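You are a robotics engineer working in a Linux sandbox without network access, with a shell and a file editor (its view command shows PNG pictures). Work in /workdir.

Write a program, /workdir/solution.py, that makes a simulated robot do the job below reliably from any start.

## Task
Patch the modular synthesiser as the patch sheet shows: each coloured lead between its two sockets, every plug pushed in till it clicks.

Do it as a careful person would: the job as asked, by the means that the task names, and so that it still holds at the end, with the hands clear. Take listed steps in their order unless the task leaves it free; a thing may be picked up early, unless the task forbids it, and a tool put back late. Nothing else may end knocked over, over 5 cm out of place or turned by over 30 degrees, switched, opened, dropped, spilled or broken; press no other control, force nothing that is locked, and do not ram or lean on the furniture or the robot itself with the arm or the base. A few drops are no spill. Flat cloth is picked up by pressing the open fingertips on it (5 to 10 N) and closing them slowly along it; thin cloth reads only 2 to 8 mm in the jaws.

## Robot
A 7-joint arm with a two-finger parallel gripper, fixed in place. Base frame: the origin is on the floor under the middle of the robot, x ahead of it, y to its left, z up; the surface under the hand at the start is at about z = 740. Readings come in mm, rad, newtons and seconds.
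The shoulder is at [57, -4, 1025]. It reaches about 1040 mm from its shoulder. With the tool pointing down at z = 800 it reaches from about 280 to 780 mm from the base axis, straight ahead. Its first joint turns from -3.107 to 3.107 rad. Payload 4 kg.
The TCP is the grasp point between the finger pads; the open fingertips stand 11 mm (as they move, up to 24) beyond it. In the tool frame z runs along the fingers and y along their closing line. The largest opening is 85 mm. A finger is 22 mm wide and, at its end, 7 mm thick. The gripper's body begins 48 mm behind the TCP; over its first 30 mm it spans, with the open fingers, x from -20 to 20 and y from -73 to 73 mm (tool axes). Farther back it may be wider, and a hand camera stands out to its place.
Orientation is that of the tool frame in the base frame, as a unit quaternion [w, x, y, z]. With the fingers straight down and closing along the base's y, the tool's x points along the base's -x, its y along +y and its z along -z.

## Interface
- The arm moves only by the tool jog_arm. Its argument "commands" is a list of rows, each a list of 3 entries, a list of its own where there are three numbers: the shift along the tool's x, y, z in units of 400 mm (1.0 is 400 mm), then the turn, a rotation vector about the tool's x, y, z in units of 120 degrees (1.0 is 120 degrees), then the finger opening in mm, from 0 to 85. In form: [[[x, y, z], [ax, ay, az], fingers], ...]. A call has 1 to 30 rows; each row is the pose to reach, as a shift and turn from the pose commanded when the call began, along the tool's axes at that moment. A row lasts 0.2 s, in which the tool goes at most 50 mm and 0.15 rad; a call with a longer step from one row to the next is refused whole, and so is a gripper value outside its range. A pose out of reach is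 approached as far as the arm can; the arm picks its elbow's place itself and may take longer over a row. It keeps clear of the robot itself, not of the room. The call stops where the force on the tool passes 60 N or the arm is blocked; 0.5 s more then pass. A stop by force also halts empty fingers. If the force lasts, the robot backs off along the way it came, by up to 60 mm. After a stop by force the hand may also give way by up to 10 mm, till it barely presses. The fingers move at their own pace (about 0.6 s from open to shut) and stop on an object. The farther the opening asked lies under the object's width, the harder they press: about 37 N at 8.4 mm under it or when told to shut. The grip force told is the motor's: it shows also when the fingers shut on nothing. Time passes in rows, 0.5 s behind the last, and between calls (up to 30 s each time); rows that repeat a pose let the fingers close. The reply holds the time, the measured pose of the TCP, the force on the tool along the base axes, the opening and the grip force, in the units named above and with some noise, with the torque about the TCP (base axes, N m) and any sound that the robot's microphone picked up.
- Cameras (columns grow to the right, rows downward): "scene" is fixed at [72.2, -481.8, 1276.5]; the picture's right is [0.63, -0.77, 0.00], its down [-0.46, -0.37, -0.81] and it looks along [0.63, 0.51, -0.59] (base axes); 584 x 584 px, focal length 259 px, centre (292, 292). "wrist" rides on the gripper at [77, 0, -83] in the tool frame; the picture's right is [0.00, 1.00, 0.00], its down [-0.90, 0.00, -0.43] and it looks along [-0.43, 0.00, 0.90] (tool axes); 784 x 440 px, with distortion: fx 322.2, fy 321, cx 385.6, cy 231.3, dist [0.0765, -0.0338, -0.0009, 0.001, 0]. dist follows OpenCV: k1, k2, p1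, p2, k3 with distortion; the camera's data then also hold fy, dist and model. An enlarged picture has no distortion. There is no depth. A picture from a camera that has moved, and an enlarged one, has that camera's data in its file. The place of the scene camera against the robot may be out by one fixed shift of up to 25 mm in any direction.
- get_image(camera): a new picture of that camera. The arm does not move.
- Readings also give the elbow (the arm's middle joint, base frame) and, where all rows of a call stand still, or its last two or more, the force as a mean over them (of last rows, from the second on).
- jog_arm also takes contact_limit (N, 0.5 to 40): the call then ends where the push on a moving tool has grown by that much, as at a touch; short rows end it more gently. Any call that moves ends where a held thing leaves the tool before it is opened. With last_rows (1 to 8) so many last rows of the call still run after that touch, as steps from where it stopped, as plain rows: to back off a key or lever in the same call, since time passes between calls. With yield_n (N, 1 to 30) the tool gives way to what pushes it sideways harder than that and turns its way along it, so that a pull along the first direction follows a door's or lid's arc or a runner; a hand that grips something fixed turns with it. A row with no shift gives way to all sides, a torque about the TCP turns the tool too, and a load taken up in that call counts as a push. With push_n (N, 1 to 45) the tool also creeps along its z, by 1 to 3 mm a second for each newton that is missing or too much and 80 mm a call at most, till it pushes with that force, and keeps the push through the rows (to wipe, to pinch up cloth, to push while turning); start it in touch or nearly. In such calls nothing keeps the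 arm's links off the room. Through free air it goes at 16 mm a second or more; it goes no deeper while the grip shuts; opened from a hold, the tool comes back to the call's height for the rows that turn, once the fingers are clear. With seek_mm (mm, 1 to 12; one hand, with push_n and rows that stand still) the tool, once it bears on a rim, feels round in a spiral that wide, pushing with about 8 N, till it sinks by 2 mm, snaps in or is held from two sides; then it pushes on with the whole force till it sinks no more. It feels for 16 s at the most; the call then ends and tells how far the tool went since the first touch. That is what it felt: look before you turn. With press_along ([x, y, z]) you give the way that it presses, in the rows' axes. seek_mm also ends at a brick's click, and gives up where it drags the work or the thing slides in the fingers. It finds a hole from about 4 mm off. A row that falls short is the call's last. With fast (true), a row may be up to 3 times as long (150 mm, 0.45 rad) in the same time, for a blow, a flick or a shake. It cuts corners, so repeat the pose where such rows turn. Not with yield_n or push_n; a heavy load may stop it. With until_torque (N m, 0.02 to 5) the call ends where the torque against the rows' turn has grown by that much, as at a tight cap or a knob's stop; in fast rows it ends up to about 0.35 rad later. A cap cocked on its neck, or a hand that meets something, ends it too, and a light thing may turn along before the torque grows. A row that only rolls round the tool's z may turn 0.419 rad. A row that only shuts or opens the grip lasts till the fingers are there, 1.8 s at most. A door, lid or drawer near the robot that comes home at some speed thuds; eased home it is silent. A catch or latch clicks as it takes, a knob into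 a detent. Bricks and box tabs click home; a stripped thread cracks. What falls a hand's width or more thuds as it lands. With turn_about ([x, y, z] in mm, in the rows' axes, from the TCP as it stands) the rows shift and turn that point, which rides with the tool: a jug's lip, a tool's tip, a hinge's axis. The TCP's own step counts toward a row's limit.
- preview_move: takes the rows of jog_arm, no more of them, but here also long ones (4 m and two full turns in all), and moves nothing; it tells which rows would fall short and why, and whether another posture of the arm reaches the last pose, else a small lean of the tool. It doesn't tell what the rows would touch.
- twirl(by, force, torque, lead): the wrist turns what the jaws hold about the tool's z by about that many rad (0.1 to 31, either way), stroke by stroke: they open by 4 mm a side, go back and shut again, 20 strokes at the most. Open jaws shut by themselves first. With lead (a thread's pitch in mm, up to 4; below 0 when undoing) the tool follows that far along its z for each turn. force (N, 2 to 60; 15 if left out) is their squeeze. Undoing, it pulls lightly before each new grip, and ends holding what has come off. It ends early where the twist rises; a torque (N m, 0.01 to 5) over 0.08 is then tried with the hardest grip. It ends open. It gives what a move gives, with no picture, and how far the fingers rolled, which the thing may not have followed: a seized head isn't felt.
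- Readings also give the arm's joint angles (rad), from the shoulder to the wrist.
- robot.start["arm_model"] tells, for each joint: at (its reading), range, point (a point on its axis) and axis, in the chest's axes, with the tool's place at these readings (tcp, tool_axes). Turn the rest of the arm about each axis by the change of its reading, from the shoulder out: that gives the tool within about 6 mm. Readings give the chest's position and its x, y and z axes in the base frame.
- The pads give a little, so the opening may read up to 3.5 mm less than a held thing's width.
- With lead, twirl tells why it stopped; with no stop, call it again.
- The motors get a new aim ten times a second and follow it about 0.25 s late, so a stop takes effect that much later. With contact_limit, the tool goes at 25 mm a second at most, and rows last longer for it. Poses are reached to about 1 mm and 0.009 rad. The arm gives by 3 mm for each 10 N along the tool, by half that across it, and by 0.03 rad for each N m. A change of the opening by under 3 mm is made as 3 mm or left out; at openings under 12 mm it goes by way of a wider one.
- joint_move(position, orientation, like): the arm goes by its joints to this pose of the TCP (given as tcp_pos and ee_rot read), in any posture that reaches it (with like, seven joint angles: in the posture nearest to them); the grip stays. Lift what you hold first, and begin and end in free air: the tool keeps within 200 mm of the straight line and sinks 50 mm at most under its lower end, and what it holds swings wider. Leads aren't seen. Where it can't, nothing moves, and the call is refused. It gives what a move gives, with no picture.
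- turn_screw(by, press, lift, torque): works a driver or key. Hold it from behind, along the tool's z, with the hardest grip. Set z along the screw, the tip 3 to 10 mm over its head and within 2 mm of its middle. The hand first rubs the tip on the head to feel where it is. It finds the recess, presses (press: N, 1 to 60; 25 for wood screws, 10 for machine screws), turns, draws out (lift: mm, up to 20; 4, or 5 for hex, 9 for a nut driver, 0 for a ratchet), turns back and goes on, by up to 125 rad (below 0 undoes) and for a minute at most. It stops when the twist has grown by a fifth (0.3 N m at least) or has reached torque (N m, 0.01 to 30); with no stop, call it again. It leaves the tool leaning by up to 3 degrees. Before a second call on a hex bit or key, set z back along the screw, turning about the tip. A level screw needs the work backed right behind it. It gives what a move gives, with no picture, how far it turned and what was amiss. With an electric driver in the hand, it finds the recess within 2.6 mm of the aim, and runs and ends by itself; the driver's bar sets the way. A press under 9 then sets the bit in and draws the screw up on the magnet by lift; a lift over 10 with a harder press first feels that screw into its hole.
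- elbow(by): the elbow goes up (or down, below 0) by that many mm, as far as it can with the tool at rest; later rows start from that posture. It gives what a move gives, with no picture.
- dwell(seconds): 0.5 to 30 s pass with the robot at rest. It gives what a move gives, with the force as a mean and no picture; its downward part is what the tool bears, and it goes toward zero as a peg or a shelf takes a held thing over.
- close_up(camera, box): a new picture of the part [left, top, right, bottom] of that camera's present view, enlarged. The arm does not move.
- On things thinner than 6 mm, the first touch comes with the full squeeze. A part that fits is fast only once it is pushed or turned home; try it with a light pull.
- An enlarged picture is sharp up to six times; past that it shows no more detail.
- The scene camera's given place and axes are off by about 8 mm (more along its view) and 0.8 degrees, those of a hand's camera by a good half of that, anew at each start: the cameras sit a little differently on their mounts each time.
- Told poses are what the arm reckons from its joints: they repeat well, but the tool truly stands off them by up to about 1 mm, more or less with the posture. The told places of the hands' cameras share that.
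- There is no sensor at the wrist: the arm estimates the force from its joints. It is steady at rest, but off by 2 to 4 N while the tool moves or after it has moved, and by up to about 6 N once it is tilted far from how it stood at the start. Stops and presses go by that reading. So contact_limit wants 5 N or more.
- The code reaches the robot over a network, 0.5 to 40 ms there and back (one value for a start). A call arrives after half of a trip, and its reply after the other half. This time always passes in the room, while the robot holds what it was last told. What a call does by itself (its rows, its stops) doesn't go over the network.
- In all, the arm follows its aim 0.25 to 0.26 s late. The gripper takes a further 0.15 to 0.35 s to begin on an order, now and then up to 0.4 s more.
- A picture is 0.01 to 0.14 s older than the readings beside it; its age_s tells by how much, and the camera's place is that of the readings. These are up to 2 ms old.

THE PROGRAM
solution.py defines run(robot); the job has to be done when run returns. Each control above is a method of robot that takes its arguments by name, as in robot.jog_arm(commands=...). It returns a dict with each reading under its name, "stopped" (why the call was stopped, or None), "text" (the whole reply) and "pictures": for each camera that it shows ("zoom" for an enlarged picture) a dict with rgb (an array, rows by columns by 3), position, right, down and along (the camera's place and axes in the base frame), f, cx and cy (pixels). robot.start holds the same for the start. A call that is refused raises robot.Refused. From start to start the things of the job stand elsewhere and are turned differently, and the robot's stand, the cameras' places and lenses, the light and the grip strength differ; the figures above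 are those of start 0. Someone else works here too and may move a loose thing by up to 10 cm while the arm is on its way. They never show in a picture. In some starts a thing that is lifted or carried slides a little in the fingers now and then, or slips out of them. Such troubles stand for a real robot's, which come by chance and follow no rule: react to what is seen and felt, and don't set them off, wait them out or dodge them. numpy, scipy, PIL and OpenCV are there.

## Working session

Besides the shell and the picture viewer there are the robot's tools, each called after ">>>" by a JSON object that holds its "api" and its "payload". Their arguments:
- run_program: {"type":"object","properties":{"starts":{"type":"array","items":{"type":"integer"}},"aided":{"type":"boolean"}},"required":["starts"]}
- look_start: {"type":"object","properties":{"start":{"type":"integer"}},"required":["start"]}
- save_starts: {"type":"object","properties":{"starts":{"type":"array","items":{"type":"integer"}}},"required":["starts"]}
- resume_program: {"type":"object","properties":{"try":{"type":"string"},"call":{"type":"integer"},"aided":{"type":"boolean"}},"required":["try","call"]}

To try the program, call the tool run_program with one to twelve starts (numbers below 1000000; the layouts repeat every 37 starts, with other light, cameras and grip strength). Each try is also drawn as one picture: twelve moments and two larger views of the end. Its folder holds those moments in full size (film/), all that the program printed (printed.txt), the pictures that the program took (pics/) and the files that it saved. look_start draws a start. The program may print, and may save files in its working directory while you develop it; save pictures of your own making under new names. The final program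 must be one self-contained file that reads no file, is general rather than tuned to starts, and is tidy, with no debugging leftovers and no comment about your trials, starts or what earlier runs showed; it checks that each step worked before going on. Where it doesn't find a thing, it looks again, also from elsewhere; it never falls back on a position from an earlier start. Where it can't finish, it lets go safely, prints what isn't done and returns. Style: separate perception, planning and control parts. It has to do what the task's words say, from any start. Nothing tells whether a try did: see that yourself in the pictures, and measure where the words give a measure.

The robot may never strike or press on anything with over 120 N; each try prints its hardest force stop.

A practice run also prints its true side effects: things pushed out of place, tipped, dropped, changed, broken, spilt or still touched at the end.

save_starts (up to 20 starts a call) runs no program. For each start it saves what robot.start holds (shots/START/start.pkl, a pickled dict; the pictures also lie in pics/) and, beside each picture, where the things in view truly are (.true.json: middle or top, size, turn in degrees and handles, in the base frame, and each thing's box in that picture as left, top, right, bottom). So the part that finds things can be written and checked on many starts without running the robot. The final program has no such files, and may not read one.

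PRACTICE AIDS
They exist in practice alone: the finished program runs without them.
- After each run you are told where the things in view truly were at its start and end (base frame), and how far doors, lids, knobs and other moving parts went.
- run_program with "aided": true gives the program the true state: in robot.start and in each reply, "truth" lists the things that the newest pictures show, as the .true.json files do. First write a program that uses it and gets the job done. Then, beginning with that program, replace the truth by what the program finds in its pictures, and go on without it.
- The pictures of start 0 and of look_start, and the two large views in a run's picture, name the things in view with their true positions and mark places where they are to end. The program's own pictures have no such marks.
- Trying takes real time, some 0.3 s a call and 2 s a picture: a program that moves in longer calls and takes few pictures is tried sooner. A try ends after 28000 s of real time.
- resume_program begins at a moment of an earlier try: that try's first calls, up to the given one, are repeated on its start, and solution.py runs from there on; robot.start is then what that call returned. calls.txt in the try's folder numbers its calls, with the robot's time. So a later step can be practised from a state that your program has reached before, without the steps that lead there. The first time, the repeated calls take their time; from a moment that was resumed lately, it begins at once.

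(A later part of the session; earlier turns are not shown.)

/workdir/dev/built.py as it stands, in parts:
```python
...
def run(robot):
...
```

```bash
cd /workdir/dev; cat src/60_choice.py
```

```text
# =============================================================================
# Planning: which plug goes where next
# =============================================================================

INSERTING_TILTS, STRETCHING_TILTS = (18.0, 22.0, 14.0, 27.0), (32.0, 37.0)
SHIFTING_TILTS, STRETCHING_LEANS = (0.0, 14.0, -14.0, 26.0, -26.0, -38.0, 38.0, -50.0), (7.0, -7.0, 12.0, -12.0)
LOOP_FRONT = 185.0
SHIFT_COST = 3.5
FOOT_CLEARANCE = 23.0

# A twin touches down so much nearer to the first socket than the cord is long, and the cord then springs
# back.  It comes to rest (so far aside of that socket, turned so far from the sockets' way) when it is laid
# on the side to which the cord bends, and when it is laid against the bend.
PARK_SLACK = 100.0
TWIN_WITH_BEND, TWIN_AGAINST_BEND = (185.0, 66.0), (115.0, 83.0)

# Places beside a plug, as (behind the shoulder, aside): between the jaws, under the fingers, and the room
# that a laid plug wants.
JAW_PRINT = grid(np.arange(6, 33, 2), (-12, -10, -8, 8, 10, 12))
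FINGER_PRINT = grid(np.arange(6, 37, 2), (-25, -22, -19, -16, -13, -10, 10, 13, 16, 19, 22, 25))
PLUG_ROOM = grid(np.arange(-40, 71, 4), np.arange(-36, 37, 4))


def beside(plug, pattern):
    return plug.point(pattern[:, 0]) + heading(plug.azimuth + 90) * pattern[:, 1:]


def cheapest(options, most=None):
    """The (cost, option) pairs whose cost is finite, the cheapest first."""
    return sorted((option for option in options if option[0] < math.inf), key=lambda option: option[0])[:most]


@dataclass(frozen=True)
class Parking:
    """A way to begin a lead: its first socket, and the side, place and room for the twin."""
    socket: int
    side: int
    spot: np.ndarray
    room: np.ndarray


class History:
    """What has been tried: the plugs whose move failed, the shifts of each lead, and the parkings by socket and side."""

    def __init__(self):
        self.failures = []
        self.shifts = collections.Counter()
        self.parks = collections.Counter()

    def note(self, move, synth):
        if move.socket is None:
            self.shifts[move.plug.colour] += 1
        elif move.park is not None:
            self.parks[move.socket, np.sign(synth.desk_coordinates(move.park)[0] - RINGS[move.socket - 1, 0])] += 1


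def bend_side(plug, twin):
    """The side (1 right, -1 left) to which the cord bends, as seen along the plug."""
    return math.copysign(1, (twin.place - plug.place) @ heading(plug.azimuth - 90))


class Planner:
    """Chooses the next move in a scene. Costs are in no unit; 1 is a small drawback."""

    def __init__(self, scene, patch, kinematics, history):
        self.scene, self.synth = scene, scene.synth
        self.patch = patch
        self.kinematics = kinematics
        self.history = history
        self.waiting = frozenset(colour for colour in patch if len(self.free_sockets(colour)) == 2)
        for name in ("inserting_tilts", "parkings", "lead_cost", "first_cost", "order_cost"):
            setattr(self, name, functools.lru_cache(maxsize=None)(getattr(self, name)))

    def free_sockets(self, colour):
        return [number for number in self.patch[colour] if number not in self.scene.seated]

    def pairs(self, colour):
        """Each loose plug of that lead, with the other one (or itself, where there is none)."""
        plugs = self.scene.loose[colour]
        return list(zip(plugs, plugs[::-1]))

    # ---- single plugs

    def can_grasp(self, plug, tilt, flipped=False, lean=0.0):
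        pose = grasp_pose(plug, tilt, flipped, self.synth.desk_z, lean)
        return (not self.kinematics.overreach(pose) and not self.kinematics.overreach(pose.shifted(UP * 30))
                and clears_things(pose, GRASP_OPENING, self.synth, 5.0))

    def shifting_grasps(self, plug):
        """The (tilt, flipped, lean) with which a plug can be taken, leaning only where it must."""
        def possible(leans):
            return [(tilt, flipped, lean) for lean, tilt, flipped in itertools.product(leans, SHIFTING_TILTS, (False, True))
                    if self.can_grasp(plug, tilt, flipped, lean)]

        return possible((0.0,)) or possible(STRETCHING_LEANS)

    def inserting_tilts(self, colour, number):
        """The tilts with which a plug may be taken off the desk for that socket, with some reach to spare."""
        def reaches(tilt):
            grip = level.in_tool(grasp_pose(level, tilt, False, 0))
            return not any(self.kinematics.overreach(holding(grip, self.synth.plug_at(number, colour, gap)))
                           for gap in (-12, STANDOFF))

        level = lying_plug(colour, np.zeros(3), 0, 0)
        tilts = list(filter(reaches, INSERTING_TILTS)) or filter(reaches, STRETCHING_TILTS)
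        return sorted(tilts, key=lambda tilt: not reaches(tilt - 3))

    def grasping_tilts(self, plug, number):
        return [tilt for tilt in self.inserting_tilts(plug.colour, number) if self.can_grasp(plug, tilt)]

    def last_moves(self, plug, number):
        """The moves of a lead's second plug to its socket, turning it so that the cord does not wind round it."""
        first = next(other for other in self.patch[plug.colour] if other != number)
        side = math.copysign(90, self.synth.desk_coordinates(plug.place)[0] - RINGS[first - 1, 0])
        turn = side + wrap(self.synth.azimuth - plug.azimuth - side)
        goal = self.synth.plug_at(number, plug.colour, STANDOFF)
        return [Move(plug, tilt, False, goal, turn, number) for tilt in self.grasping_tilts(plug, number)[:3]]

    def gets_home(self, plug, number):
        return any(rehearsed(move, self.synth, self.kinematics) for move in self.last_moves(plug, number)[:2])

    def lying_there(self, colour, waiting):
        """The other leads that lie as they were seen, once only these are still waiting."""
        return [other for other in self.patch if other != colour and (other in waiting or other not in self.waiting)]

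    def grasp_cost(self, plug, waiting):
        """For what lies between the jaws and under the fingers."""
        others = self.lying_there(plug.colour, waiting)
        points = beside(plug, FINGER_PRINT)
        return (0.5 * max(0.0, BODY_RADIUS + 1 - self.scene.plug_distance(points, [plug]))
                + 20 * self.scene.covered(points, others).mean()
                + 30 * self.scene.covered(beside(plug, JAW_PRINT), others).mean())

    def resting_cost(self, plug, number):
        """For a plug that is to be laid there and picked up again for that socket, other leads apart."""
        ends = plug.point([-PIN_LENGTH, BOOT_END])
        edge, case = self.scene.edge_margin(ends).min(), self.synth.case_distance(ends).min()
        if edge < 10 or case < 25:
            return math.inf
        strays = [lying_plug(plug.colour, plug.place + heading(way) * 25, plug.azimuth + turn, self.synth.desk_z)
                  for way, turn in ((0, 20), (90, -20), (180, -20), (270, 20))]
        awkward = sum(not self.grasping_tilts(stray, number) for stray in strays)
        return max(0.0, 55 - edge) / 10 + max(0.0, 55 - case) / 15 + 1.2 * awkward

    def crowding_cost(self, colour, room, waiting):
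        """For laying a plug in that room, among leads of which these are still on the desk and the rest fitted."""
        right, front, _ = self.synth.desk_coordinates(room).T
        cost = 25 * self.scene.covered(room, self.lying_there(colour, waiting)).mean()
        for other in set(self.patch) - {colour} - waiting:
            low, high = sorted(RINGS[np.array(self.patch[other]) - 1, 0])
            cost += 12 * np.mean((right > low - 15) & (right < high + 15) & (front < LOOP_FRONT))
        return cost

    def laying_cost(self, plug, number):
        return self.resting_cost(plug, number) + self.crowding_cost(plug.colour, beside(plug, PLUG_ROOM), self.waiting)

    # ---- the order of the leads

    def parkings(self, colour, bend):
        """The ways to lay the twin of a lead whose cord bends to that side, with their costs."""
        synth, options = self.synth, []
        for (first, second), side in itertools.product(itertools.permutations(self.patch[colour]), (1, -1)):
            right = RINGS[first - 1, 0]
            touch = right + side * (CORD_LENGTH[colour] - PARK_SLACK)
            front = np.clip(self.scene.edge_margin(synth.on_desk((touch, 0, 0))) - 75, 50, 100)
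            aside, turn = TWIN_WITH_BEND if side == bend else TWIN_AGAINST_BEND
            twin = lying_plug(colour, synth.on_desk((right + side * aside, 42 + 0.75 * front, 0)),
                              synth.azimuth - side * turn, synth.desk_z)
            room = synth.on_desk(grid(np.linspace(right + side * (aside - 65), touch + side * 15, 40),
                                      front + np.arange(-30, 61, 4), (0,)))
            cost = (min(self.resting_cost(twin, second), 12.0) + 4.0 * (not self.gets_home(twin, second))
                    + 3.0 * (side * (second - first) < 0) + 1.0 * (side != bend) + 6.0 * self.history.parks[first, side])
            options.append((cost, Parking(first, side, synth.on_desk((touch, front, 0)), room)))
        return options

    def parking_costs(self, colour, bend, waiting):
        """The ways to lay the twin among the leads, of which these are still on the desk."""
        return [(cost + self.crowding_cost(colour, parking.room, waiting), parking)
                for cost, parking in self.parkings(colour, bend)]

    def lead_cost(self, colour, other):
        """For fitting a lead while the other is on the desk: for lifting it from under that, or burying that."""
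        low, high = sorted(RINGS[np.array(self.patch[colour]) - 1, 0])
        loop = self.synth.on_desk(grid(np.arange(low - 15, high + 16, 3), np.arange(30, LOOP_FRONT, 3), (0,)))
        return min(self.scene.covered(loop, [other]).sum() / 25, 6.0) + 8.0 * self.scene.lies_under(colour, other)

    def first_cost(self, colour, waiting):
        """The cost of fitting the waiting leads, this one first and the rest in their best order."""
        rest = waiting - {colour}
        own = min((cost + self.grasp_cost(plug, rest) + SHIFT_COST * (not self.grasping_tilts(plug, parking.socket))
                   for plug, twin in self.pairs(colour)
                   for cost, parking in self.parking_costs(colour, bend_side(plug, twin), rest)), default=0.0)
        return own + sum(self.lead_cost(colour, other) for other in rest) + self.order_cost(rest)

    def order_cost(self, waiting):
        return min((self.first_cost(colour, waiting) for colour in waiting), default=0.0)

    def lead_order(self):
        """The waiting leads, the best one to begin with first."""
        failed = [plug.colour for plug in self.history.failures[-4:]]
        return sorted(self.waiting, key=lambda colour: (
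            self.first_cost(colour, self.waiting) + 3.0 * max(0, failed.count(colour) - 1), colour))

    # ---- moves

    def draws(self, twin):
        """The places, the best first, to which a plug may be drawn to get its cord out from under the case."""
        entries = self.scene.entries(twin.colour)
        if not entries:
            return [None]
        middle = np.mean(entries, axis=0)
        core = np.clip(middle, (70 - CASE_HALF_WIDTH, 70 - CASE_BACK, 0), (CASE_HALF_WIDTH - 70, CASE_FRONT - 70, 0))
        outward = azimuth_of(self.synth.desk_axes @ (middle - core))
        return [twin.point(BOOT_END) + heading(outward + turn) * CORD_LENGTH[twin.colour] * share + UP * 110
                for share, turn in ((0.8, 0), (0.8, -25), (0.8, 25), (0.55, 0))]

    def first_moves(self, plug, twin, bend):
        """The moves that begin a lead with that plug, with their costs."""
        turn, draws = wrap(self.synth.azimuth - plug.azimuth), self.draws(twin)
        for cost, parking in self.parking_costs(plug.colour, bend, self.waiting):
            goal = self.synth.plug_at(parking.socket, plug.colour, STANDOFF)
            for (i, tilt), (j, draw) in itertools.product(enumerate(self.grasping_tilts(plug, parking.socket)[:2]),
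                                                          enumerate(draws)):
                yield cost + 0.5 * (i + j), Move(plug, tilt, False, goal, turn, parking.socket, twin, parking.spot, draw)

    def inserting_moves(self, plug, twin, bend):
        """The moves of a plug straight to a socket, with their costs."""
        sockets = self.free_sockets(plug.colour)
        if len(sockets) == 2:
            return list(self.first_moves(plug, twin, bend))
        return [(0.3 * i + max(0.0, abs(move.turn) - 130) / 15, move)
                for i, move in enumerate(self.last_moves(plug, sockets[0]))]

    def moves_to(self, plug, goals):
        """Moves of the plug to these (cost, goal) on the desk, with their costs."""
        number = self.free_sockets(plug.colour)[0]
        grasps = self.shifting_grasps(plug)
        goals = [(cost, goal) for cost, goal in goals if grasps and self.scene.edge_margin(goal.place) > 30
                 and self.scene.plug_distance(goal.point([-PIN_LENGTH, 0, GRIP_POINT, BOOT_END]), [plug]) > 32]
        for cost, goal in cheapest((cost + self.laying_cost(goal, number), goal) for cost, goal in goals):
            usable = itertools.islice((grasp for grasp in grasps if self.can_grasp(goal, *grasp[:2])), 3)
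            yield [(cost + 0.5 * rank, Move(plug, tilt, flipped, goal, wrap(goal.azimuth - plug.azimuth), lean=lean))
                   for rank, (tilt, flipped, lean) in enumerate(usable)]

    def shifting_goals(self, plug):
        """Places near a plug at which it could be picked up for a socket, with their costs."""
        colour = plug.colour
        anchors = [self.synth.socket(number) for number in self.patch[colour] if number in self.scene.seated]
        for distance, way, turn in grid((60, 110, 160, 230), np.arange(0, 360, 30), (0, -40, 40, -80, 80)):
            goal = lying_plug(colour, plug.place + heading(way) * distance, plug.azimuth + turn, self.synth.desk_z)
            tethered = all(np.linalg.norm(goal.point(BOOT_END) - anchor) < CORD_LENGTH[colour] - 60 for anchor in anchors)
            if tethered and self.can_grasp(goal, INSERTING_TILTS[1]):
                yield SHIFT_COST + 2.5 * self.history.shifts[colour] + (distance - 60) / 60 + abs(turn) / 50, goal

    def best_shift(self, plug, twin, bound):
        """The move to a better place that costs least with the move to a socket after it, if under the bound."""
        best, bend, found = (bound, None), bend_side(plug, twin), 0
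        for moves in itertools.islice(self.moves_to(plug, self.shifting_goals(plug)), 50):
            if moves and moves[0][0] < best[0] and found < 6:
                goal = moves[0][1].goal
                sequel, _ = self.first_possible(self.inserting_moves(goal, twin, bend), best[0] - moves[0][0], 4)
                cost, move = self.first_possible(moves, best[0] - sequel) if sequel < math.inf else (sequel, None)
                if move:
                    best, found = (cost + sequel, move), found + 1
        return best if best[1] else (math.inf, None)

    def first_possible(self, moves, bound=math.inf, most=24):
        """The cheapest of the moves under the bound that the arm gets through, with its cost."""
        for cost, move in cheapest(moves, most):
            move = rehearsed(move, self.synth, self.kinematics) if cost < bound else None
            if move:
                return cost, move
        return math.inf, None

    def best_move(self, colour):
        """The best move of a plug of that lead, or None."""
        options = []
        for plug, twin in self.pairs(colour):
            failures = sum(np.linalg.norm(failed.place - plug.place) < 20 for failed in self.history.failures)
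            own = self.grasp_cost(plug, self.waiting) + 2.0 * failures
            cost, move = self.first_possible(self.inserting_moves(plug, twin, bend_side(plug, twin)))
            options.append((own + cost + 2.0 * failures, move, own, plug, twin))
        best = min((option[:2] for option in options), key=lambda option: option[0], default=(math.inf, None))
        for _, _, own, plug, twin in options:
            if best[0] > own + SHIFT_COST:
                cost, shift = self.best_shift(plug, twin, best[0] - own)
                best = (own + cost, shift) if shift else best
        return best[1]

    def next_move(self):
        """The best move towards beginning a lead, or None."""
        return next(filter(None, map(self.best_move, self.lead_order())), None)

    def laying_path(self, colour, number, tether, tilt, pose, joints):
        """The corners by which a plug that is held before that socket is laid down within reach of its tether."""
        synth, goals = self.synth, []
        for aside, front, turn in grid((0, -50, 50, -100, 100), (90, 115, 140), (0, -30, 30)):
            spot = synth.on_desk((RINGS[number - 1, 0] + aside, front, 0))
            goal = lying_plug(colour, spot, synth.azimuth + turn, synth.desk_z)
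            if tether is None or 100 < np.linalg.norm(spot - tether) < CORD_LENGTH[colour] - 50:
                goals.append((self.laying_cost(goal, number) + abs(aside) / 60 + abs(turn) / 40, goal))
        for (_, goal), more_tilt in itertools.product(cheapest(goals, 8), (0, 15, 30)):
            end = grasp_pose(goal, tilt + more_tilt, False, synth.desk_z).shifted(UP * 3).turned_near(pose.azimuth)
            corners = [self.kinematics.within_reach(corner.at_height(synth.desk_z + CARRY_HEIGHT))
                       for corner in (pose, end)] + [end]
            path = fine_path(self.kinematics, pose, corners, 40)[1:]
            if not self.kinematics.overreach(end) and clear_path(synth, path) and self.kinematics.follow(joints, path):
                return corners
        return None

    # ---- the case

    def hop_goal(self, colour, side, stand):
        """A stand of the case near this one and that, with that foot outside the loop of that cord; or None."""
        synth, loop = self.synth, self.scene.hidden_loop(colour)
        ends = np.vstack([plug.point([-PIN_LENGTH, 0, BOOT_END]) for plugs in self.scene.loose.values() for plug in plugs])
        round_foot = grid(np.arange(-40, 41, 4), np.arange(-40, 41, 4), (0,))
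        options = []
        for right, back in grid(np.arange(-72, 73, 3), np.arange(-30, 73, 6)):
            goal = synth.moved(side, right, back)
            if distance_outside(loop, goal.front_foot(side)) > FOOT_CLEARANCE:
                crowding = np.minimum(synth.case_distance(ends), 40) - goal.case_distance(ends)
                cords = self.scene.covered(goal.front_foot(-side) + round_foot, self.waiting).mean()
                options.append((goal.distance_from(stand) + 0.2 * abs(right) + 0.4 * abs(back)
                                + 0.1 * max(0.0, crowding.max()) ** 2 + 300 * cords, goal))
        return cheapest(options)[0][1] if options else None
```

```bash
cd /workdir/dev; cat src/55_paths.py src/70_arm.py
```

```text
# =============================================================================
# Planning: poses and paths
# =============================================================================

GRASP_OPENING = 24.0
TRAVEL_HEIGHT = 215.0
CARRY_HEIGHT = 173.0
STANDOFF = PIN_LENGTH + 32.0
EASY_STRAIN = 0.04

# Where a plug is looked at from on the way down to it, as (aside, over the grasp).
CLOSE_LOOKS = ((45.0, 125.0), (-20.0, 85.0))

# A free plug hangs so far behind the held one, and its tip so much lower than the cord is long.
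HANG_BEHIND, HANG_EXTRA = 75.0, 58.0
HANG_CLEARANCE = 105.0
LANE_FRONT = 100.0

# To get a front foot over a cord, the case is tipped back by that angle; the arm gives by so much under it.
HOP_TIP, HOP_SAG = 8.0, 2.0


def viewpoint(target, azimuth, tilt, distance):
    """The pose in which the camera has the target in the middle of its picture."""
    pose = Pose(np.zeros(3), azimuth, tilt)
    return pose.shifted(target - direction(azimuth, tilt + CAMERA_LEAN - 95) * distance - pose.to_base(CAMERA_PLACE))


def reachable_viewpoint(kinematics, desk_z, target, azimuth, tilt, distance):
    """A pose near that viewpoint that the arm reaches, and its postures."""
    changes = grid((0, -12, 12, -25, 25, -45), (0, -10, 10, -20))
    for more_azimuth, more_tilt in sorted(changes, key=lambda change: np.abs(change).sum()):
        pose = viewpoint(target, azimuth + more_azimuth, tilt + more_tilt, distance)
        pose = kinematics.within_reach(pose.at_height(max(pose.place[2], desk_z + TRAVEL_HEIGHT)))
        postures = kinematics.postures(pose)
        if postures:
            return pose, postures
    return None, []


def grasp_pose(plug, tilt, flipped, desk_z, lean=0.0):
    """The pose with the fingertips astride a plug on the desk.

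    The camera is on the cord's side (flipped: on the pin's), and the fingers tilt away from it.
    """
    pose = Pose(np.zeros(3), plug.azimuth + 180 * flipped, tilt + (-plug.pitch if flipped else plug.pitch), lean)
    corner = np.abs(np.sin(np.radians([pose.tilt, lean]))) @ (FINGER_HALF_WIDTH, GRASP_OPENING / 2 + 7)
    tips = plug.point(17.5) * (1, 1, 0) + UP * (max(desk_z + 1.3, plug.place[2] - 8) + corner)
    return pose.shifted(tips - pose.to_base((0, 0, FINGER_TIP)))


def holding(grip, goal):
    """The pose that brings a plug, held as the grip says in tool axes, to the goal."""
    x, _, z = grip.axis
    if x < 0:
        pose = Pose(np.zeros(3), goal.azimuth, math.degrees(math.atan2(z, -x)) + goal.pitch)
    else:
        pose = Pose(np.zeros(3), goal.azimuth + 180, math.degrees(math.atan2(-z, x)) - goal.pitch)
    return pose.shifted(goal.place - pose.to_base(grip.place))


def inserting_pose(kinematics, synth, grip, number, gap):
    """The pose that holds a plug so far from home before its socket, aslant where the arm needs it; or None."""
    tip = synth.socket(number) - synth.inward * (gap - PIN_LENGTH)
    for slant in (-1.5, 3, -6, 7):
        axis = direction(synth.azimuth, PANEL_SLOPE - 90 + slant)
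        pose = holding(grip, Plug(grip.colour, tip - axis * (PIN_LENGTH + GRIP_POINT), axis))
        if (not kinematics.overreach(pose) and not kinematics.overreach(pose.shifted(synth.inward * (gap + 6)))
                and clears_things(pose.shifted(synth.inward * (gap - 12)), PLUG_WIDTH, synth, 0.0)):
            return pose
    return None


def overhead(kinematics, pose, desk_z):
    """A pose above that one, from which the arm may go elsewhere by its joints."""
    return kinematics.within_reach(kinematics.leaning_out(pose.at_height(desk_z + TRAVEL_HEIGHT)))


def close_looks(kinematics, grasp, synth):
    """The poses from which a plug is looked at on the way down to it, the first one away from the case."""
    left = heading(grasp.azimuth + 90)
    away = max((left, -left), key=lambda way: synth.case_distance(grasp.place + way * 20))
    return [kinematics.within_reach(grasp.shifted(away * aside + UP * height)) for aside, height in CLOSE_LOOKS]


def ways_in(kinematics, grasp, synth):
    """The poses in which the fingers may come down, on a plug or before or behind it, to slide along it then."""
    poses = [grasp.shifted(heading(grasp.azimuth) * shift) for shift in (12, -12, 24, -24, 36)]
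    return [grasp] + [pose for pose in poses
                      if clears_things(pose, GRASP_OPENING, synth) and not kinematics.overreach(pose)]


def finger_ways(grasp, desk_z):
    """The points through which the fingertips come down to a grasp, as a grid of places by heights."""
    across = GRASP_OPENING / 2 + np.array([0.0, 3, 6, 9])
    tips = grasp.to_base(grid(np.arange(-12, 13, 3), (*across, *-across), (FINGER_TIP,)))
    return tips[:, None] * (1, 1, 0) + np.outer(desk_z + np.arange(3, 70, 3), UP)


@dataclass(frozen=True)
class Move:
    """One plug's way to a socket, or to a better place on the desk.

    With a draw, the plug first goes there, to pull its cord out from under the case.  With a park, the
    whole lead is lifted and its other plug, the twin, is laid down there.  The hand turns by the turn.
    """
    plug: Plug
    tilt: float
    flipped: bool
    goal: Plug
    turn: float
    socket: int = None
    twin: Plug = None
    park: np.ndarray = None
    draw: np.ndarray = None
    lean: float = 0.0
    posture: np.ndarray = None

    def grasp(self, desk_z):
        return grasp_pose(self.plug, self.tilt, self.flipped, desk_z, self.lean)

    def stages(self, synth, kinematics, start, grip):
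        """The corners of the path from just over the grasp, by the names of its stages."""
        def raised(pose, height):
            return kinematics.within_reach(pose.at_height(synth.desk_z + height))

        def aloft(spot, clearance):
            place = spot * (1, 1, 0) + heading(end.azimuth) * HANG_BEHIND
            place[2] = synth.desk_z + clearance + CORD_LENGTH[self.plug.colour] + HANG_EXTRA
            return kinematics.within_reach(kinematics.leaning_out(Pose(place, end.azimuth)))

        end = holding(grip, self.goal).turned_near(start.azimuth + self.turn)
        if self.socket is None:
            low = [raised(start, 52), raised(end, 52)]
            clear = all(clears_things(pose, PLUG_WIDTH, synth, 5.0) for pose in resampled(low, 25))
            return {"shift": low if clear else [raised(start, CARRY_HEIGHT), raised(end, CARRY_HEIGHT)],
                    "lower": [end]}
        stages = {}
        if self.draw is not None:
            far = kinematics.leaning_out(replace(start, place=self.draw)).blend(replace(start, place=self.draw), 0.5)
            stages["draw"] = [raised(start, 55), kinematics.within_reach(far)]
            start = stages["draw"][-1]
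        over_start = raised(kinematics.leaning_out(start), CARRY_HEIGHT)
        over_end = raised(end, CARRY_HEIGHT)
        if self.park is None:
            return {**stages, "lift": [over_start, over_end], "approach": [end]}
        spots = hanging_route(synth, self.twin.point(BOOT_END), self.park)
        touch = aloft(self.park, -12)
        drop = over_end.place[2] - touch.place[2]
        return {**stages,
                "lift": [over_start, aloft(spots[0], 45)],
                "cross": [aloft(spot, HANG_CLEARANCE) for spot in spots],
                "lay": [touch.blend(over_end, share).at_height(touch.place[2] + drop * share ** 1.5)
                        for share in np.linspace(0, 1, 7)],
                "approach": [end]}


def hanging_route(synth, first, last):
    """The places over which a hanging plug goes, in front of the case rather than over it."""
    line = np.linspace(first, last, 30) * (1, 1, 0) + UP * synth.desk_z
    if synth.case_distance(line[5:]).min() > 45:
        return [first, last]
    right = synth.desk_coordinates(first)[0]
    return [first, synth.on_desk((np.clip(right, -CASE_HALF_WIDTH - 60, CASE_HALF_WIDTH + 60), LANE_FRONT, 0)), last]


def fine_path(kinematics, start, corners, stride):
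    """Evenly spaced poses from the start through the corners, all within reach."""
    return [kinematics.within_reach(pose) for pose in resampled([start, *corners], stride)]


def clear_path(synth, path):
    return all(clears_things(pose, PLUG_WIDTH, synth, 1.0) for pose in path)


def easiest_posture(kinematics, postures, path):
    """Of the postures from which the arm gets along the path, the one with least strain, and that strain."""
    best = (math.inf, None)
    for posture in postures:
        track = kinematics.follow(posture, path) if best[0] > EASY_STRAIN else None
        if track:
            strains = [kinematics.strain(joints) for joints in track]
            best = min(best, (max(strains) / 2 + strains[-1], posture), key=lambda option: option[0])
    return best


def rehearsed(move, synth, kinematics):
    """The move with a posture in which the arm gets through it, or None; a hanging lead may turn either way."""
    grasp = move.grasp(synth.desk_z)
    grip = move.plug.in_tool(grasp)
    entry = overhead(kinematics, grasp, synth.desk_z)
    postures = kinematics.postures(entry)
    for turn in [move.turn] + ([] if move.park is None else [move.turn - math.copysign(360, move.turn)]):
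        stages = replace(move, turn=turn).stages(synth, kinematics, grasp, grip)
        corners = [*close_looks(kinematics, grasp, synth), grasp, *itertools.chain(*stages.values())]
        path = fine_path(kinematics, entry, corners, 40)
        if move.socket:
            path += resampled([path[-1], path[-1].shifted(synth.inward * STANDOFF)], 40)
        _, posture = easiest_posture(kinematics, postures if clear_path(synth, path) else [], path)
        if posture is not None:
            return replace(move, turn=turn, posture=posture)
    return None


def approach_from_above(kinematics, desk_z, poses):
    """A pose over the first of these and a posture in it from which the arm gets through them, or None."""
    if any(kinematics.overreach(pose) for pose in poses):
        return None
    entry = overhead(kinematics, poses[0], desk_z)
    _, posture = easiest_posture(kinematics, kinematics.postures(entry), fine_path(kinematics, entry, poses, 40))
    return None if posture is None else (entry, posture)


def cheek_grasps(synth, side, station):
    """The poses with the fingertips astride that wooden cheek, so far up its slope, the best first.

    The more the fingers tilt, the nearer the wrist stays to the shoulder, and the more the arm can lift.
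    """
    spot = synth.on_panel((side * (CASE_HALF_WIDTH - CHEEK_WIDTH / 2), station, 0))
    for tilt, way in grid((PANEL_SLOPE, 42, 30, 18, 5), (1, -1)):
        pose = Pose(np.zeros(3), synth.azimuth + 90 * (1 - way), tilt * way)
        corner = FINGER_HALF_WIDTH * math.sin(math.radians(PANEL_SLOPE - tilt))
        yield pose.shifted(spot - synth.inward * corner - pose.to_base((0, 0, FINGER_TIP)))


def hop_corners(synth, grasp, goal):
    """The corners by which a hand that holds the case tips it, swings it to the goal, and sets it down."""
    raised = synth.tipped(grasp, HOP_TIP).shifted(UP * HOP_SAG)
    return [raised, synth.carried(raised, goal), synth.carried(grasp, goal)]


def cheek_approach(kinematics, synth, side, station, goal):
    """A grasp of that cheek with which the arm can take the case to the goal, and the way to it; or None.

    A straight wrist cannot follow a turn about every axis, so a grasp with a bent one is preferred.
    """
    options = []
    for grasp in cheek_grasps(synth, side, station):
        poses = [grasp.shifted(-synth.inward * 30), grasp, *hop_corners(synth, grasp, goal)]
        way = approach_from_above(kinematics, synth.desk_z, poses)
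        if way:
            track = kinematics.follow(way[1], fine_path(kinematics, way[0], poses, 40))
            if min(abs(joints[5]) for joints in track[-4:]) > 0.4:
                return grasp, way
            options.append((grasp, way))
    return next(iter(options), None)


# =============================================================================
# Control: the arm
# =============================================================================

MOST_ROWS = 30
WIDE_OPEN = 85.0
TOUCH_LIMIT, CORD_LIMIT = 7.0, 14.0


class Setback(Exception):
    """A step did not work, and the job is taken up again from a new look."""


class Contact(Setback):
    """A move was stopped on its way."""


class Shortfall(Setback):
    """The arm did not reach a pose."""


class Arm:
    """The robot's controls, in terms of poses."""

    def __init__(self, robot):
        self.robot = robot
        self.reading = robot.start
        self.opening = min(robot.start["width"], WIDE_OPEN)
        self.clicks = 0
        self.calibration = Calibration()
        self.kinematics = Kinematics(robot.start)

    @property
    def pose(self):
        w, x, y, z = self.reading["ee_rot"]
        return Pose.from_axes(self.reading["tcp_pos"], Rotation.from_quat([x, y, z, w]).as_matrix())

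    @property
    def joints(self):
        return np.array(self.reading["joint angles"])

    @property
    def width(self):
        return self.reading["width"]

    @property
    def holds_something(self):
        return self.opening == 0 and self.width > 2

    @property
    def holds_plug(self):
        return self.opening == 0 and PLUG_WIDTH - 3.0 < self.width < PLUG_WIDTH + 2.5

    def call(self, control, **arguments):
        try:
            reply = getattr(self.robot, control)(**arguments)
        except self.robot.Refused as refusal:
            raise Setback(f"{control} was refused: {refusal}") from refusal
        self.clicks += any(line.startswith("heard") and ("snap" in line or "click" in line)
                           for line in reply["text"].splitlines())
        return reply

    def jog(self, poses, **options):
        """One call through the poses; returns why it stopped, or None."""
        here = self.pose
        rows = [[(here.to_tool(pose.place) / 400).tolist(),
                 (turn_vector(here.axes.T @ pose.axes) / math.radians(120)).tolist(), self.opening]
                for pose in poses]
        self.reading = self.call("jog_arm", commands=rows, **options)
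        return self.reading["stopped"]

    def follow(self, corners, stride=35.0, smoothing=2, **options):
        """Go through the corners, and raise a Setback where the last is not reached."""
        start = self.pose.turned_near(corners[0].azimuth)
        poses = resampled([start, *fine_path(self.kinematics, start, corners, stride)], stride)
        for part in np.array_split(np.arange(len(poses)), math.ceil(len(poses) / (MOST_ROWS - smoothing))):
            rows = smoothed(self.pose.turned_near(poses[part[0]].azimuth), [poses[i] for i in part], smoothing)
            self._arrive(rows, **options)

    def _arrive(self, rows, **options):
        """Run the rows, and make up for a small miss, such as a load that has gone leaves behind."""
        for _ in range(3):
            stopped = self.jog(rows + rows[-1:], **options)
            if stopped:
                raise Contact(stopped.split(";")[0])
            here = self.pose.turned_near(rows[-1].azimuth)
            miss = row_count(here, rows[-1], 16)
            if miss < 0.3:
                return
            if miss > 2 or np.linalg.norm(self.reading["ft_force"]) > 14:
                break
            rows = resampled([here, rows[-1]], 16)
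        raise Shortfall("the arm fell short of a pose")

    def creep(self, corners, limit):
        """Go slowly through the corners, stopping at a push of that size."""
        self.follow(corners, stride=25.0, smoothing=1, contact_limit=limit)

    def nudge_to(self, pose, stride, **options):
        """Go straight to a pose nearby; returns why the call stopped, or None."""
        return self.jog(resampled([self.pose.turned_near(pose.azimuth), pose], stride) + [pose], **options)

    def lower_to(self, pose, limit):
        """Go slowly down to the pose, or till something is touched; returns how far over it the tool ends."""
        near = [pose.shifted(UP * 8)] if self.pose.place[2] > pose.place[2] + 12 else []
        rows = resampled([self.pose.turned_near(pose.azimuth), *near], 25.0) if near else []
        rows += resampled([(rows or [self.pose.turned_near(pose.azimuth)])[-1], pose], 2.5)
        self.jog(rows + rows[-1:], contact_limit=limit)
        return self.pose.place[2] - pose.place[2]

    def swing_to(self, joints, pose=None):
        """Go by the joints to that posture, or to the pose in the posture nearest to it."""
        place, axes = (pose.place, pose.axes) if pose else self.kinematics.forward(joints)[:2]
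        x, y, z, w = Rotation.from_matrix(axes).as_quat()
        self.reading = self.call("joint_move", position=place.tolist(), orientation=[w, x, y, z], like=joints.tolist())
        if self.reading["stopped"]:
            raise Contact(self.reading["stopped"])

    def set_opening(self, opening):
        if opening != self.opening:
            self.opening = opening
            self.jog([self.pose] * 2)

    def press(self, way, force, **options):
        """Push the tool that way with that force."""
        self.jog([self.pose] * 10, push_n=force, press_along=(way @ self.pose.axes).tolist(), **options)

    def view(self):
        return View(self.call("get_image", camera="wrist")["pictures"]["wrist"], self.calibration)

    def close_view(self, point, zoom):
        """An enlarged picture about that point."""
        start = View(self.robot.start["pictures"]["wrist"], self.calibration)
        at_start = Pose.from_axes(self.kinematics.tool_place, self.kinematics.tool_axes)
        pixel = start.project(at_start.to_base(self.pose.to_tool(point)))
        half = start.size / (2 * zoom)
        middle = np.clip(pixel, half, start.size - half)
        box = [int(round(value)) for value in (*(middle - half), *(middle + half))]
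        return View(self.call("close_up", camera="wrist", box=box)["pictures"]["zoom"], self.calibration)
```

```bash
cd /workdir/dev; cat hops.py dbg.py tr.sh q.py sh.py top.py; ls ../runs | tail -30
```

```text
from lib import *
import re
for r in sys.argv[1:]:
    d=rdir(r);L=rlog(d)
    for l in open(d+'/trace.txt'):
        m=re.match(r'\[(\d+)\|\d+\] hop (-?1)',l)
        if not m: continue
        c=int(m[1]);cal,sy,e=state_at(d,c)
        k=next(i for i in range(c,len(L)) if L[i][0]=='jog_arm' and L[i][1]['commands'][0][2]==0)
        p0=pose_at(L,k);out=f'{r}:{k} s{m[2]} at{sy.desk_coordinates(p0.place).round()} ti{p0.tilt:.0f} ff{L[k][2]["finger_force"]:.0f} w{L[k][2]["width"]}'
        i=k+1
        while L[i][1]['commands'][0][2]==0:
            x=L[i][2];out+=f'\n     {((pose_at(L,i).place-p0.place)@sy.desk_axes).round(1)} F{(np.array(x["ft_force"])@sy.desk_axes).round(0)} w{x["width"]} {(x["stopped"] or "")[:38]}';i+=1
        print(out)


# ---- development wrapper
import time as _time, pickle as _pickle, traceback as _tb
_lines=[]
_print=print
def print(*a):
    s=' '.join(str(x) for x in a);_lines.append(f'[{len(_R.log)-1}|{_R.t:.0f}] '+s)
class _Rec:
    def __init__(s,robot): s._r=robot;s.start=robot.start;s.Refused=robot.Refused;s.log=[('start',{},s._strip(robot.start))];s.t=0;s.truth={}
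    def _strip(s,r):
        r=dict(r);r['pictures']={c:{k:v for k,v in p.items() if k!='rgb'} for c,p in r.get('pictures',{}).items()};return r
    def __getattr__(s,name):
        f=getattr(s._r,name)
        def g(**kw):
            r=f(**kw);s.log.append((name,kw,s._strip(r)));s.t=r.get('t',s.t)
            x=[l for l in r.get('text','').splitlines() if l.startswith(('heard','stopped','the tool went'))]
            if x: print('   ~',name,' | '.join(x)[:170])
            return r
        return g
def _sy(): return _J.lookout.synth
def _fmt(x):
    d=_sy().desk_coordinates
    if isinstance(x,Move):
        return f'{x.plug.colour}@{d(x.plug.place).round()} az{wrap(x.plug.azimuth-_sy().azimuth):.0f} tilt{x.tilt} f{int(x.flipped)} l{x.lean:.0f} -> {x.socket or d(x.goal.place).round()} park{None if x.park is None else d(x.park)[:2].round()} turn{x.turn:.0f}'+('' if x.draw is None else f' draw{d(x.draw)[:2].round()}')+('' if x.twin is None else f' bend{bend_side(x.plug,x.twin):.0f}')
    if isinstance(x,Plug): return f'{x.place.round(1)} th{math.degrees(math.atan2(x.axis[2],-x.axis[0])):.1f}'
    if isinstance(x,float): return f'{x:.1f}'
    if isinstance(x,Synth): return f'{d(x.front_foot(1))[:2].round()-(190,-2)} {d(x.front_foot(-1))[:2].round()-(-190,-2)}'
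    if isinstance(x,Planner): return ''
    return str(x)
def _trace(cls,name,before=False):
    f=getattr(cls,name)
    def g(j,*a,**k):
        if before: print(name,*[_fmt(x) for x in a])
        r=f(j,*a,**k)
        d=_sy().desk_coordinates
        if name=='look_at_leads':
            _states.append((len(_R.log)-1,j.synth.origin,j.synth.azimuth,j.arm.calibration.mount.copy(),j.arm.calibration.wood,j.scene.edge))
            _scenes.append((len(_R.log)-1,{**j.scene.__dict__,'synth':(j.synth.origin,j.synth.azimuth),'loose':{c:[(p.place,p.axis) for p in ps] for c,ps in j.scene.loose.items()},'maps':{c:cv2.imencode('.png',(m*255).astype(np.uint8))[1] for c,m in j.scene.maps.items()}},[(p.colour,p.place,p.axis) for p in _J.history.failures]))
            print('survey',len(j.scene.seated),' '.join(f'{c[0]}({d(p.place)[0]:.0f},{d(p.place)[1]:.0f},{wrap(p.azimuth-j.synth.azimuth):.0f})' for c,ps in j.scene.loose.items() for p in ps))
            for c in j.patch:
                lp=j.scene.hidden_loop(c)
                if lp is not None and min(distance_outside(lp,j.synth.front_foot(s_)) for s_ in (1,-1))<30: print('  loop',c,round(min(distance_outside(lp,j.synth.front_foot(s_)) for s_ in (1,-1))),'off',_J.last_hop and round(j.synth.distance_from(_J.last_hop.stand)))
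            if len(_states)>=_MAXROUNDS: raise GiveUp('round limit of the test')
        elif name=='check_sockets': print('  gaps',{n:round(float(g_),1) for n,g_ in j.gaps.items()})
        elif name=='sight_plug': print('  plug',d(r[0].place).round(1),f'az{wrap(r[0].azimuth-j.synth.azimuth):.1f} p{r[0].pitch:.1f}')
        elif name=='sight_socket': print('  socket',((r.origin-j.synth.origin)@j.synth.panel_axes).round(1))
        elif name=='lower_to':
            if r>2: print('  lowered short by',_fmt(r))
        elif name=='socket_gap': print('  socket_gap',*a,_fmt(r))
        elif not before: print(' ',name,_fmt(r[0] if isinstance(r,tuple) else r))
        return r
    setattr(cls,name,g)
_states=[];_scenes=[];_MAXROUNDS=99
#EXPERIMENT
for _n in ('look_at_leads','sight_plug','sight_grip','sight_socket','socket_gap'): _trace(Lookout,_n)
_trace(Job,'check_sockets');_trace(Arm,'lower_to');_trace(Job,'unhook',True)
for _n in ('make','press_again','push_home','hop','bring_back','lay_down','unplug'): _trace(Hand,_n,True)
for _n in ('draw_out',): _trace(Hand,_n)
_init=Job.__init__
def _init2(s,robot):
    global _J
    _J=s;_init(s,robot)
Job.__init__=_init2
_run=run
def run(robot):
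    global _R
    _R=_Rec(robot);t0=_time.time();np.set_printoptions(suppress=True)
    try: _run(_R)
    except Exception: print(_tb.format_exc())
    finally:
        _pickle.dump(_R.log,open('log.pkl','wb'));_pickle.dump(_states,open('states.pkl','wb'));_pickle.dump(_scenes,open('scenes.pkl','wb'))
        open('trace.txt','w').write('\n'.join(_lines)+'\n')
        _print(_lines[-1][-300:],'| setbacks',sum('Setback:' in l for l in _lines),'| real',round(_time.time()-t0))
#!/bin/bash
# short trace
for r in "$@"; do echo "== $r"; grep -vE '\]   (plug|sight_grip|socket )' /workdir/runs/${r/_/_start}/trace.txt | sed -E 's/; the commanded pose.*//; s/the force on the tool changed by as much as was asked/CONTACT/; s/it sank and bears again, or is held from two sides/sank/; s/the tool went since the first touch/went/; s/stopped in row [0-9]+: //; s/   ~ jog_arm/ ~/; s/[\x27]//g; s/\. +/ /g; s/parkNone //' | awk '/went:.*snap.*sank/{next} /gaps/{ if ($0 !~ /: ([4-9]|[1-9][0-9]|inf)/) next; } /survey/{ if (!ENVIRON["S"]) next } {print}' | cut -c1-170; done
from lib import *
d=rdir(sys.argv[1]);L=rlog(d);a,b=map(int,sys.argv[2].split('-'))
for i in range(a,b+1):
    n,kw,r=L[i]
    if 'tcp_pos' not in r: print(i,n);continue
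    cal,sy,e=state_at(d,i);p=pose_at(L,i)
    print(i,n,f"t{r['t']:.1f}",sy.desk_coordinates(p.place).round(0),f'az{wrap(p.azimuth-sy.azimuth):.0f} ti{p.tilt:.0f} le{p.lean:.0f}','F',(np.array(r['ft_force'])@sy.desk_axes).round(1),'w',r['width'],'j',np.array(r['joint angles']).round(2),{k:v for k,v in kw.items() if k not in('commands','position','orientation','like','press_along')},len(kw.get('commands',[])),(r['stopped'] or '')[:60])
# sh.py cols scale run:call,call ...   (nearest picture at or before each call)
from lib import *
ims=[];sc=float(sys.argv[2])
for a in sys.argv[3:]:
    r,cs=a.split(':');P=run_pics(rdir(r))
    for c in cs.split(','):
        k=max(i for i in P if i<=int(c));im=cv2.resize(cv2.imread(P[k]),None,fx=sc,fy=sc,interpolation=cv2.INTER_AREA)
        cv2.putText(im,f'{r}:{k}',(5,16),0,0.5,(0,255,255),1);ims.append(im)
cv2.imwrite('/workdir/dev/o.png',mont(ims,int(sys.argv[1])))
# top.py cols x0 x1 run:call,...  desk top views
from lib import *
ims=[];x0,x1=map(int,sys.argv[2:4])
for a in sys.argv[4:]:
    r,cs=a.split(':');d=rdir(r);L=rlog(d);P=run_pics(d)
    for c in map(int,cs.split(',')):
        cal,sy,e=state_at(d,c);ks=[k for k in P if k<=c and L[k][0]=='get_image'];j=max([i for i in range(c) if L[i][0]=='jog_arm' and i<ks[-1] and L[i][2]['width']<80],default=0)
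        V=[view_at(d,k) for k in ks if k>j]
        R,F=np.meshgrid(np.arange(x0,x1,1.),np.arange(-120,280,1.));pts=sy.on_desk(np.stack([R,F,0*R+3],-1))
        img=np.zeros(R.shape+(3,),np.uint8);near=np.full(R.shape,1e9)
        for v in V:
            ok=cv2.resize(well_seen(v,sy,pts[::4,::4]).astype(np.uint8),R.shape[::-1])>0;dist=np.where(ok,np.linalg.norm(pts-v.place,axis=-1),np.where(v.shows(pts),1e6,1e9))
            m=dist<near;img[m]=v.sample(v.rgb,pts)[m];near=np.minimum(near,dist)
        img=img[:,:,::-1].copy();cv2.rectangle(img,(-x0-230,-5),(-x0+230,143),(255,255,255),1)
        for s in (1,-1): cv2.circle(img,(-x0+s*190,118),8,(0,0,255),1)
        cv2.putText(img,f'{r}:{c}',(5,16),0,0.5,(0,255,255),1);ims.append(img)
cv2.imwrite('o.png',mont(ims,int(sys.argv[1])))
023_start113
023_start114
023_start116
023_start124
023_start125
023_start126
023_start129
023_start130
023_start131
023_start132
023_start138
024_start126
025_start126
026_start138
027_start113
028_start126
028_start129
028_start138
028_start151
028_start161
028_start162
028_start167
028_start175
029_start126
029_start129
029_start151
029_start161
029_start162
029_start167
029_start175
```

```bash
cd /workdir/dev; python hops.py 029_126 029_129 029_151 029_161 029_162 029_167 029_175; ./tr.sh 029_126 029_129 029_151 029_161 029_162 029_167 029_175 | grep -E '==|loop|hop|Setback'
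```

```text
029_126:27 s-1 at[-223.   27.   58.] ti55 ff24 w14.1
     [-22.7 -76.5   6.2] F[7. 1. 1.] w14.1 
029_129:25 s1 at[220.  21.  71.] ti18 ff39 w14.0
     [ 34.1 -52.6   4.1] F[-17.  -7.   3.] w14.0 
029_151:33 s-1 at[-223.   28.   58.] ti55 ff38 w13.9
     [-19.4 -56.1   3.2] F[12. -4. -7.] w13.9 
029_161:27 s-1 at[-223.   26.   63.] ti-42 ff30 w14.0
     [-18.  -58.8   2.6] F[-3. -2. -3.] w14.0 
029_162:23 s1 at[223.  22.  72.] ti18 ff35 w14.0
     [ 56.8 -23.2  22. ] F[1. 0. 3.] w0.0 stopped in row 11: the held thing left
029_167:23 s-1 at[-222.   21.   71.] ti18 ff31 w13.9
     [-52.7 -21.8  41.1] F[ 1.  0. -1.] w0.0 stopped in row 11: the held thing left
029_175:23 s-1 at[-224.   21.   71.] ti18 ff29 w13.9
     [-16.  -49.    2.5] F[  4.  -3. -10.] w13.9 
== 029_126
[18|56]   loop green -17 off None
[18|56] hop -1 [-27 -2.] [-21 -67.]
[43|144]   loop green -19 off 36
== 029_129
[20|77]   loop red -27 off None
[20|77] hop 1 [ 41 -43.] [43 -1.]
[41|137]   loop red 9 off 33
== 029_151
[24|63]   loop green -23 off None
[24|63] hop -1 [-30 -1.] [-27 -49.]
[45|132]   loop green 17 off 27
== 029_161
[18|69]   loop green -22 off None
[18|69] hop -1 [-17 -1.] [-13 -55.]
[38|141]   loop green 23 off 28
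== 029_162
[18|53]   loop red -11 off None
[18|53] hop 1 [ 67 -12.] [67 0.]
[24|81] Setback: the end of the case did not stay lifted
[34|114]   loop red -22 off 21
== 029_167
[18|64]   loop red 27 off None
[18|64]   loop green -19 off None
[18|64] hop -1 [-44 0.] [-44 -6.]
[24|92] Setback: the end of the case did not stay lifted
[34|113]   loop green -9 off 11
== 029_175
[18|65]   loop green -21 off None
[18|65] hop -1 [-22 -1.] [-20 -43.]
[35|128]   loop green 10 off 23
```

```bash
cd /workdir/dev; cat > tops.py <<'E'
# tops.py cols run ... : desk top views at each survey
import sys,subprocess,re
a=[]
for r in sys.argv[2:]:
    cs=re.findall(r'\[(\d+)\|\d+\] survey',open(f'/workdir/runs/{r.replace("_","_start")}/trace.txt').read())
    a.append(r+':'+','.join(cs[:2]))
subprocess.run(['python','top.py',sys.argv[1],'-400','400',*a])
E
rm -f o.png; python tops.py 2 029_126 029_162 029_167 029_129
```

```text
(no output)
```

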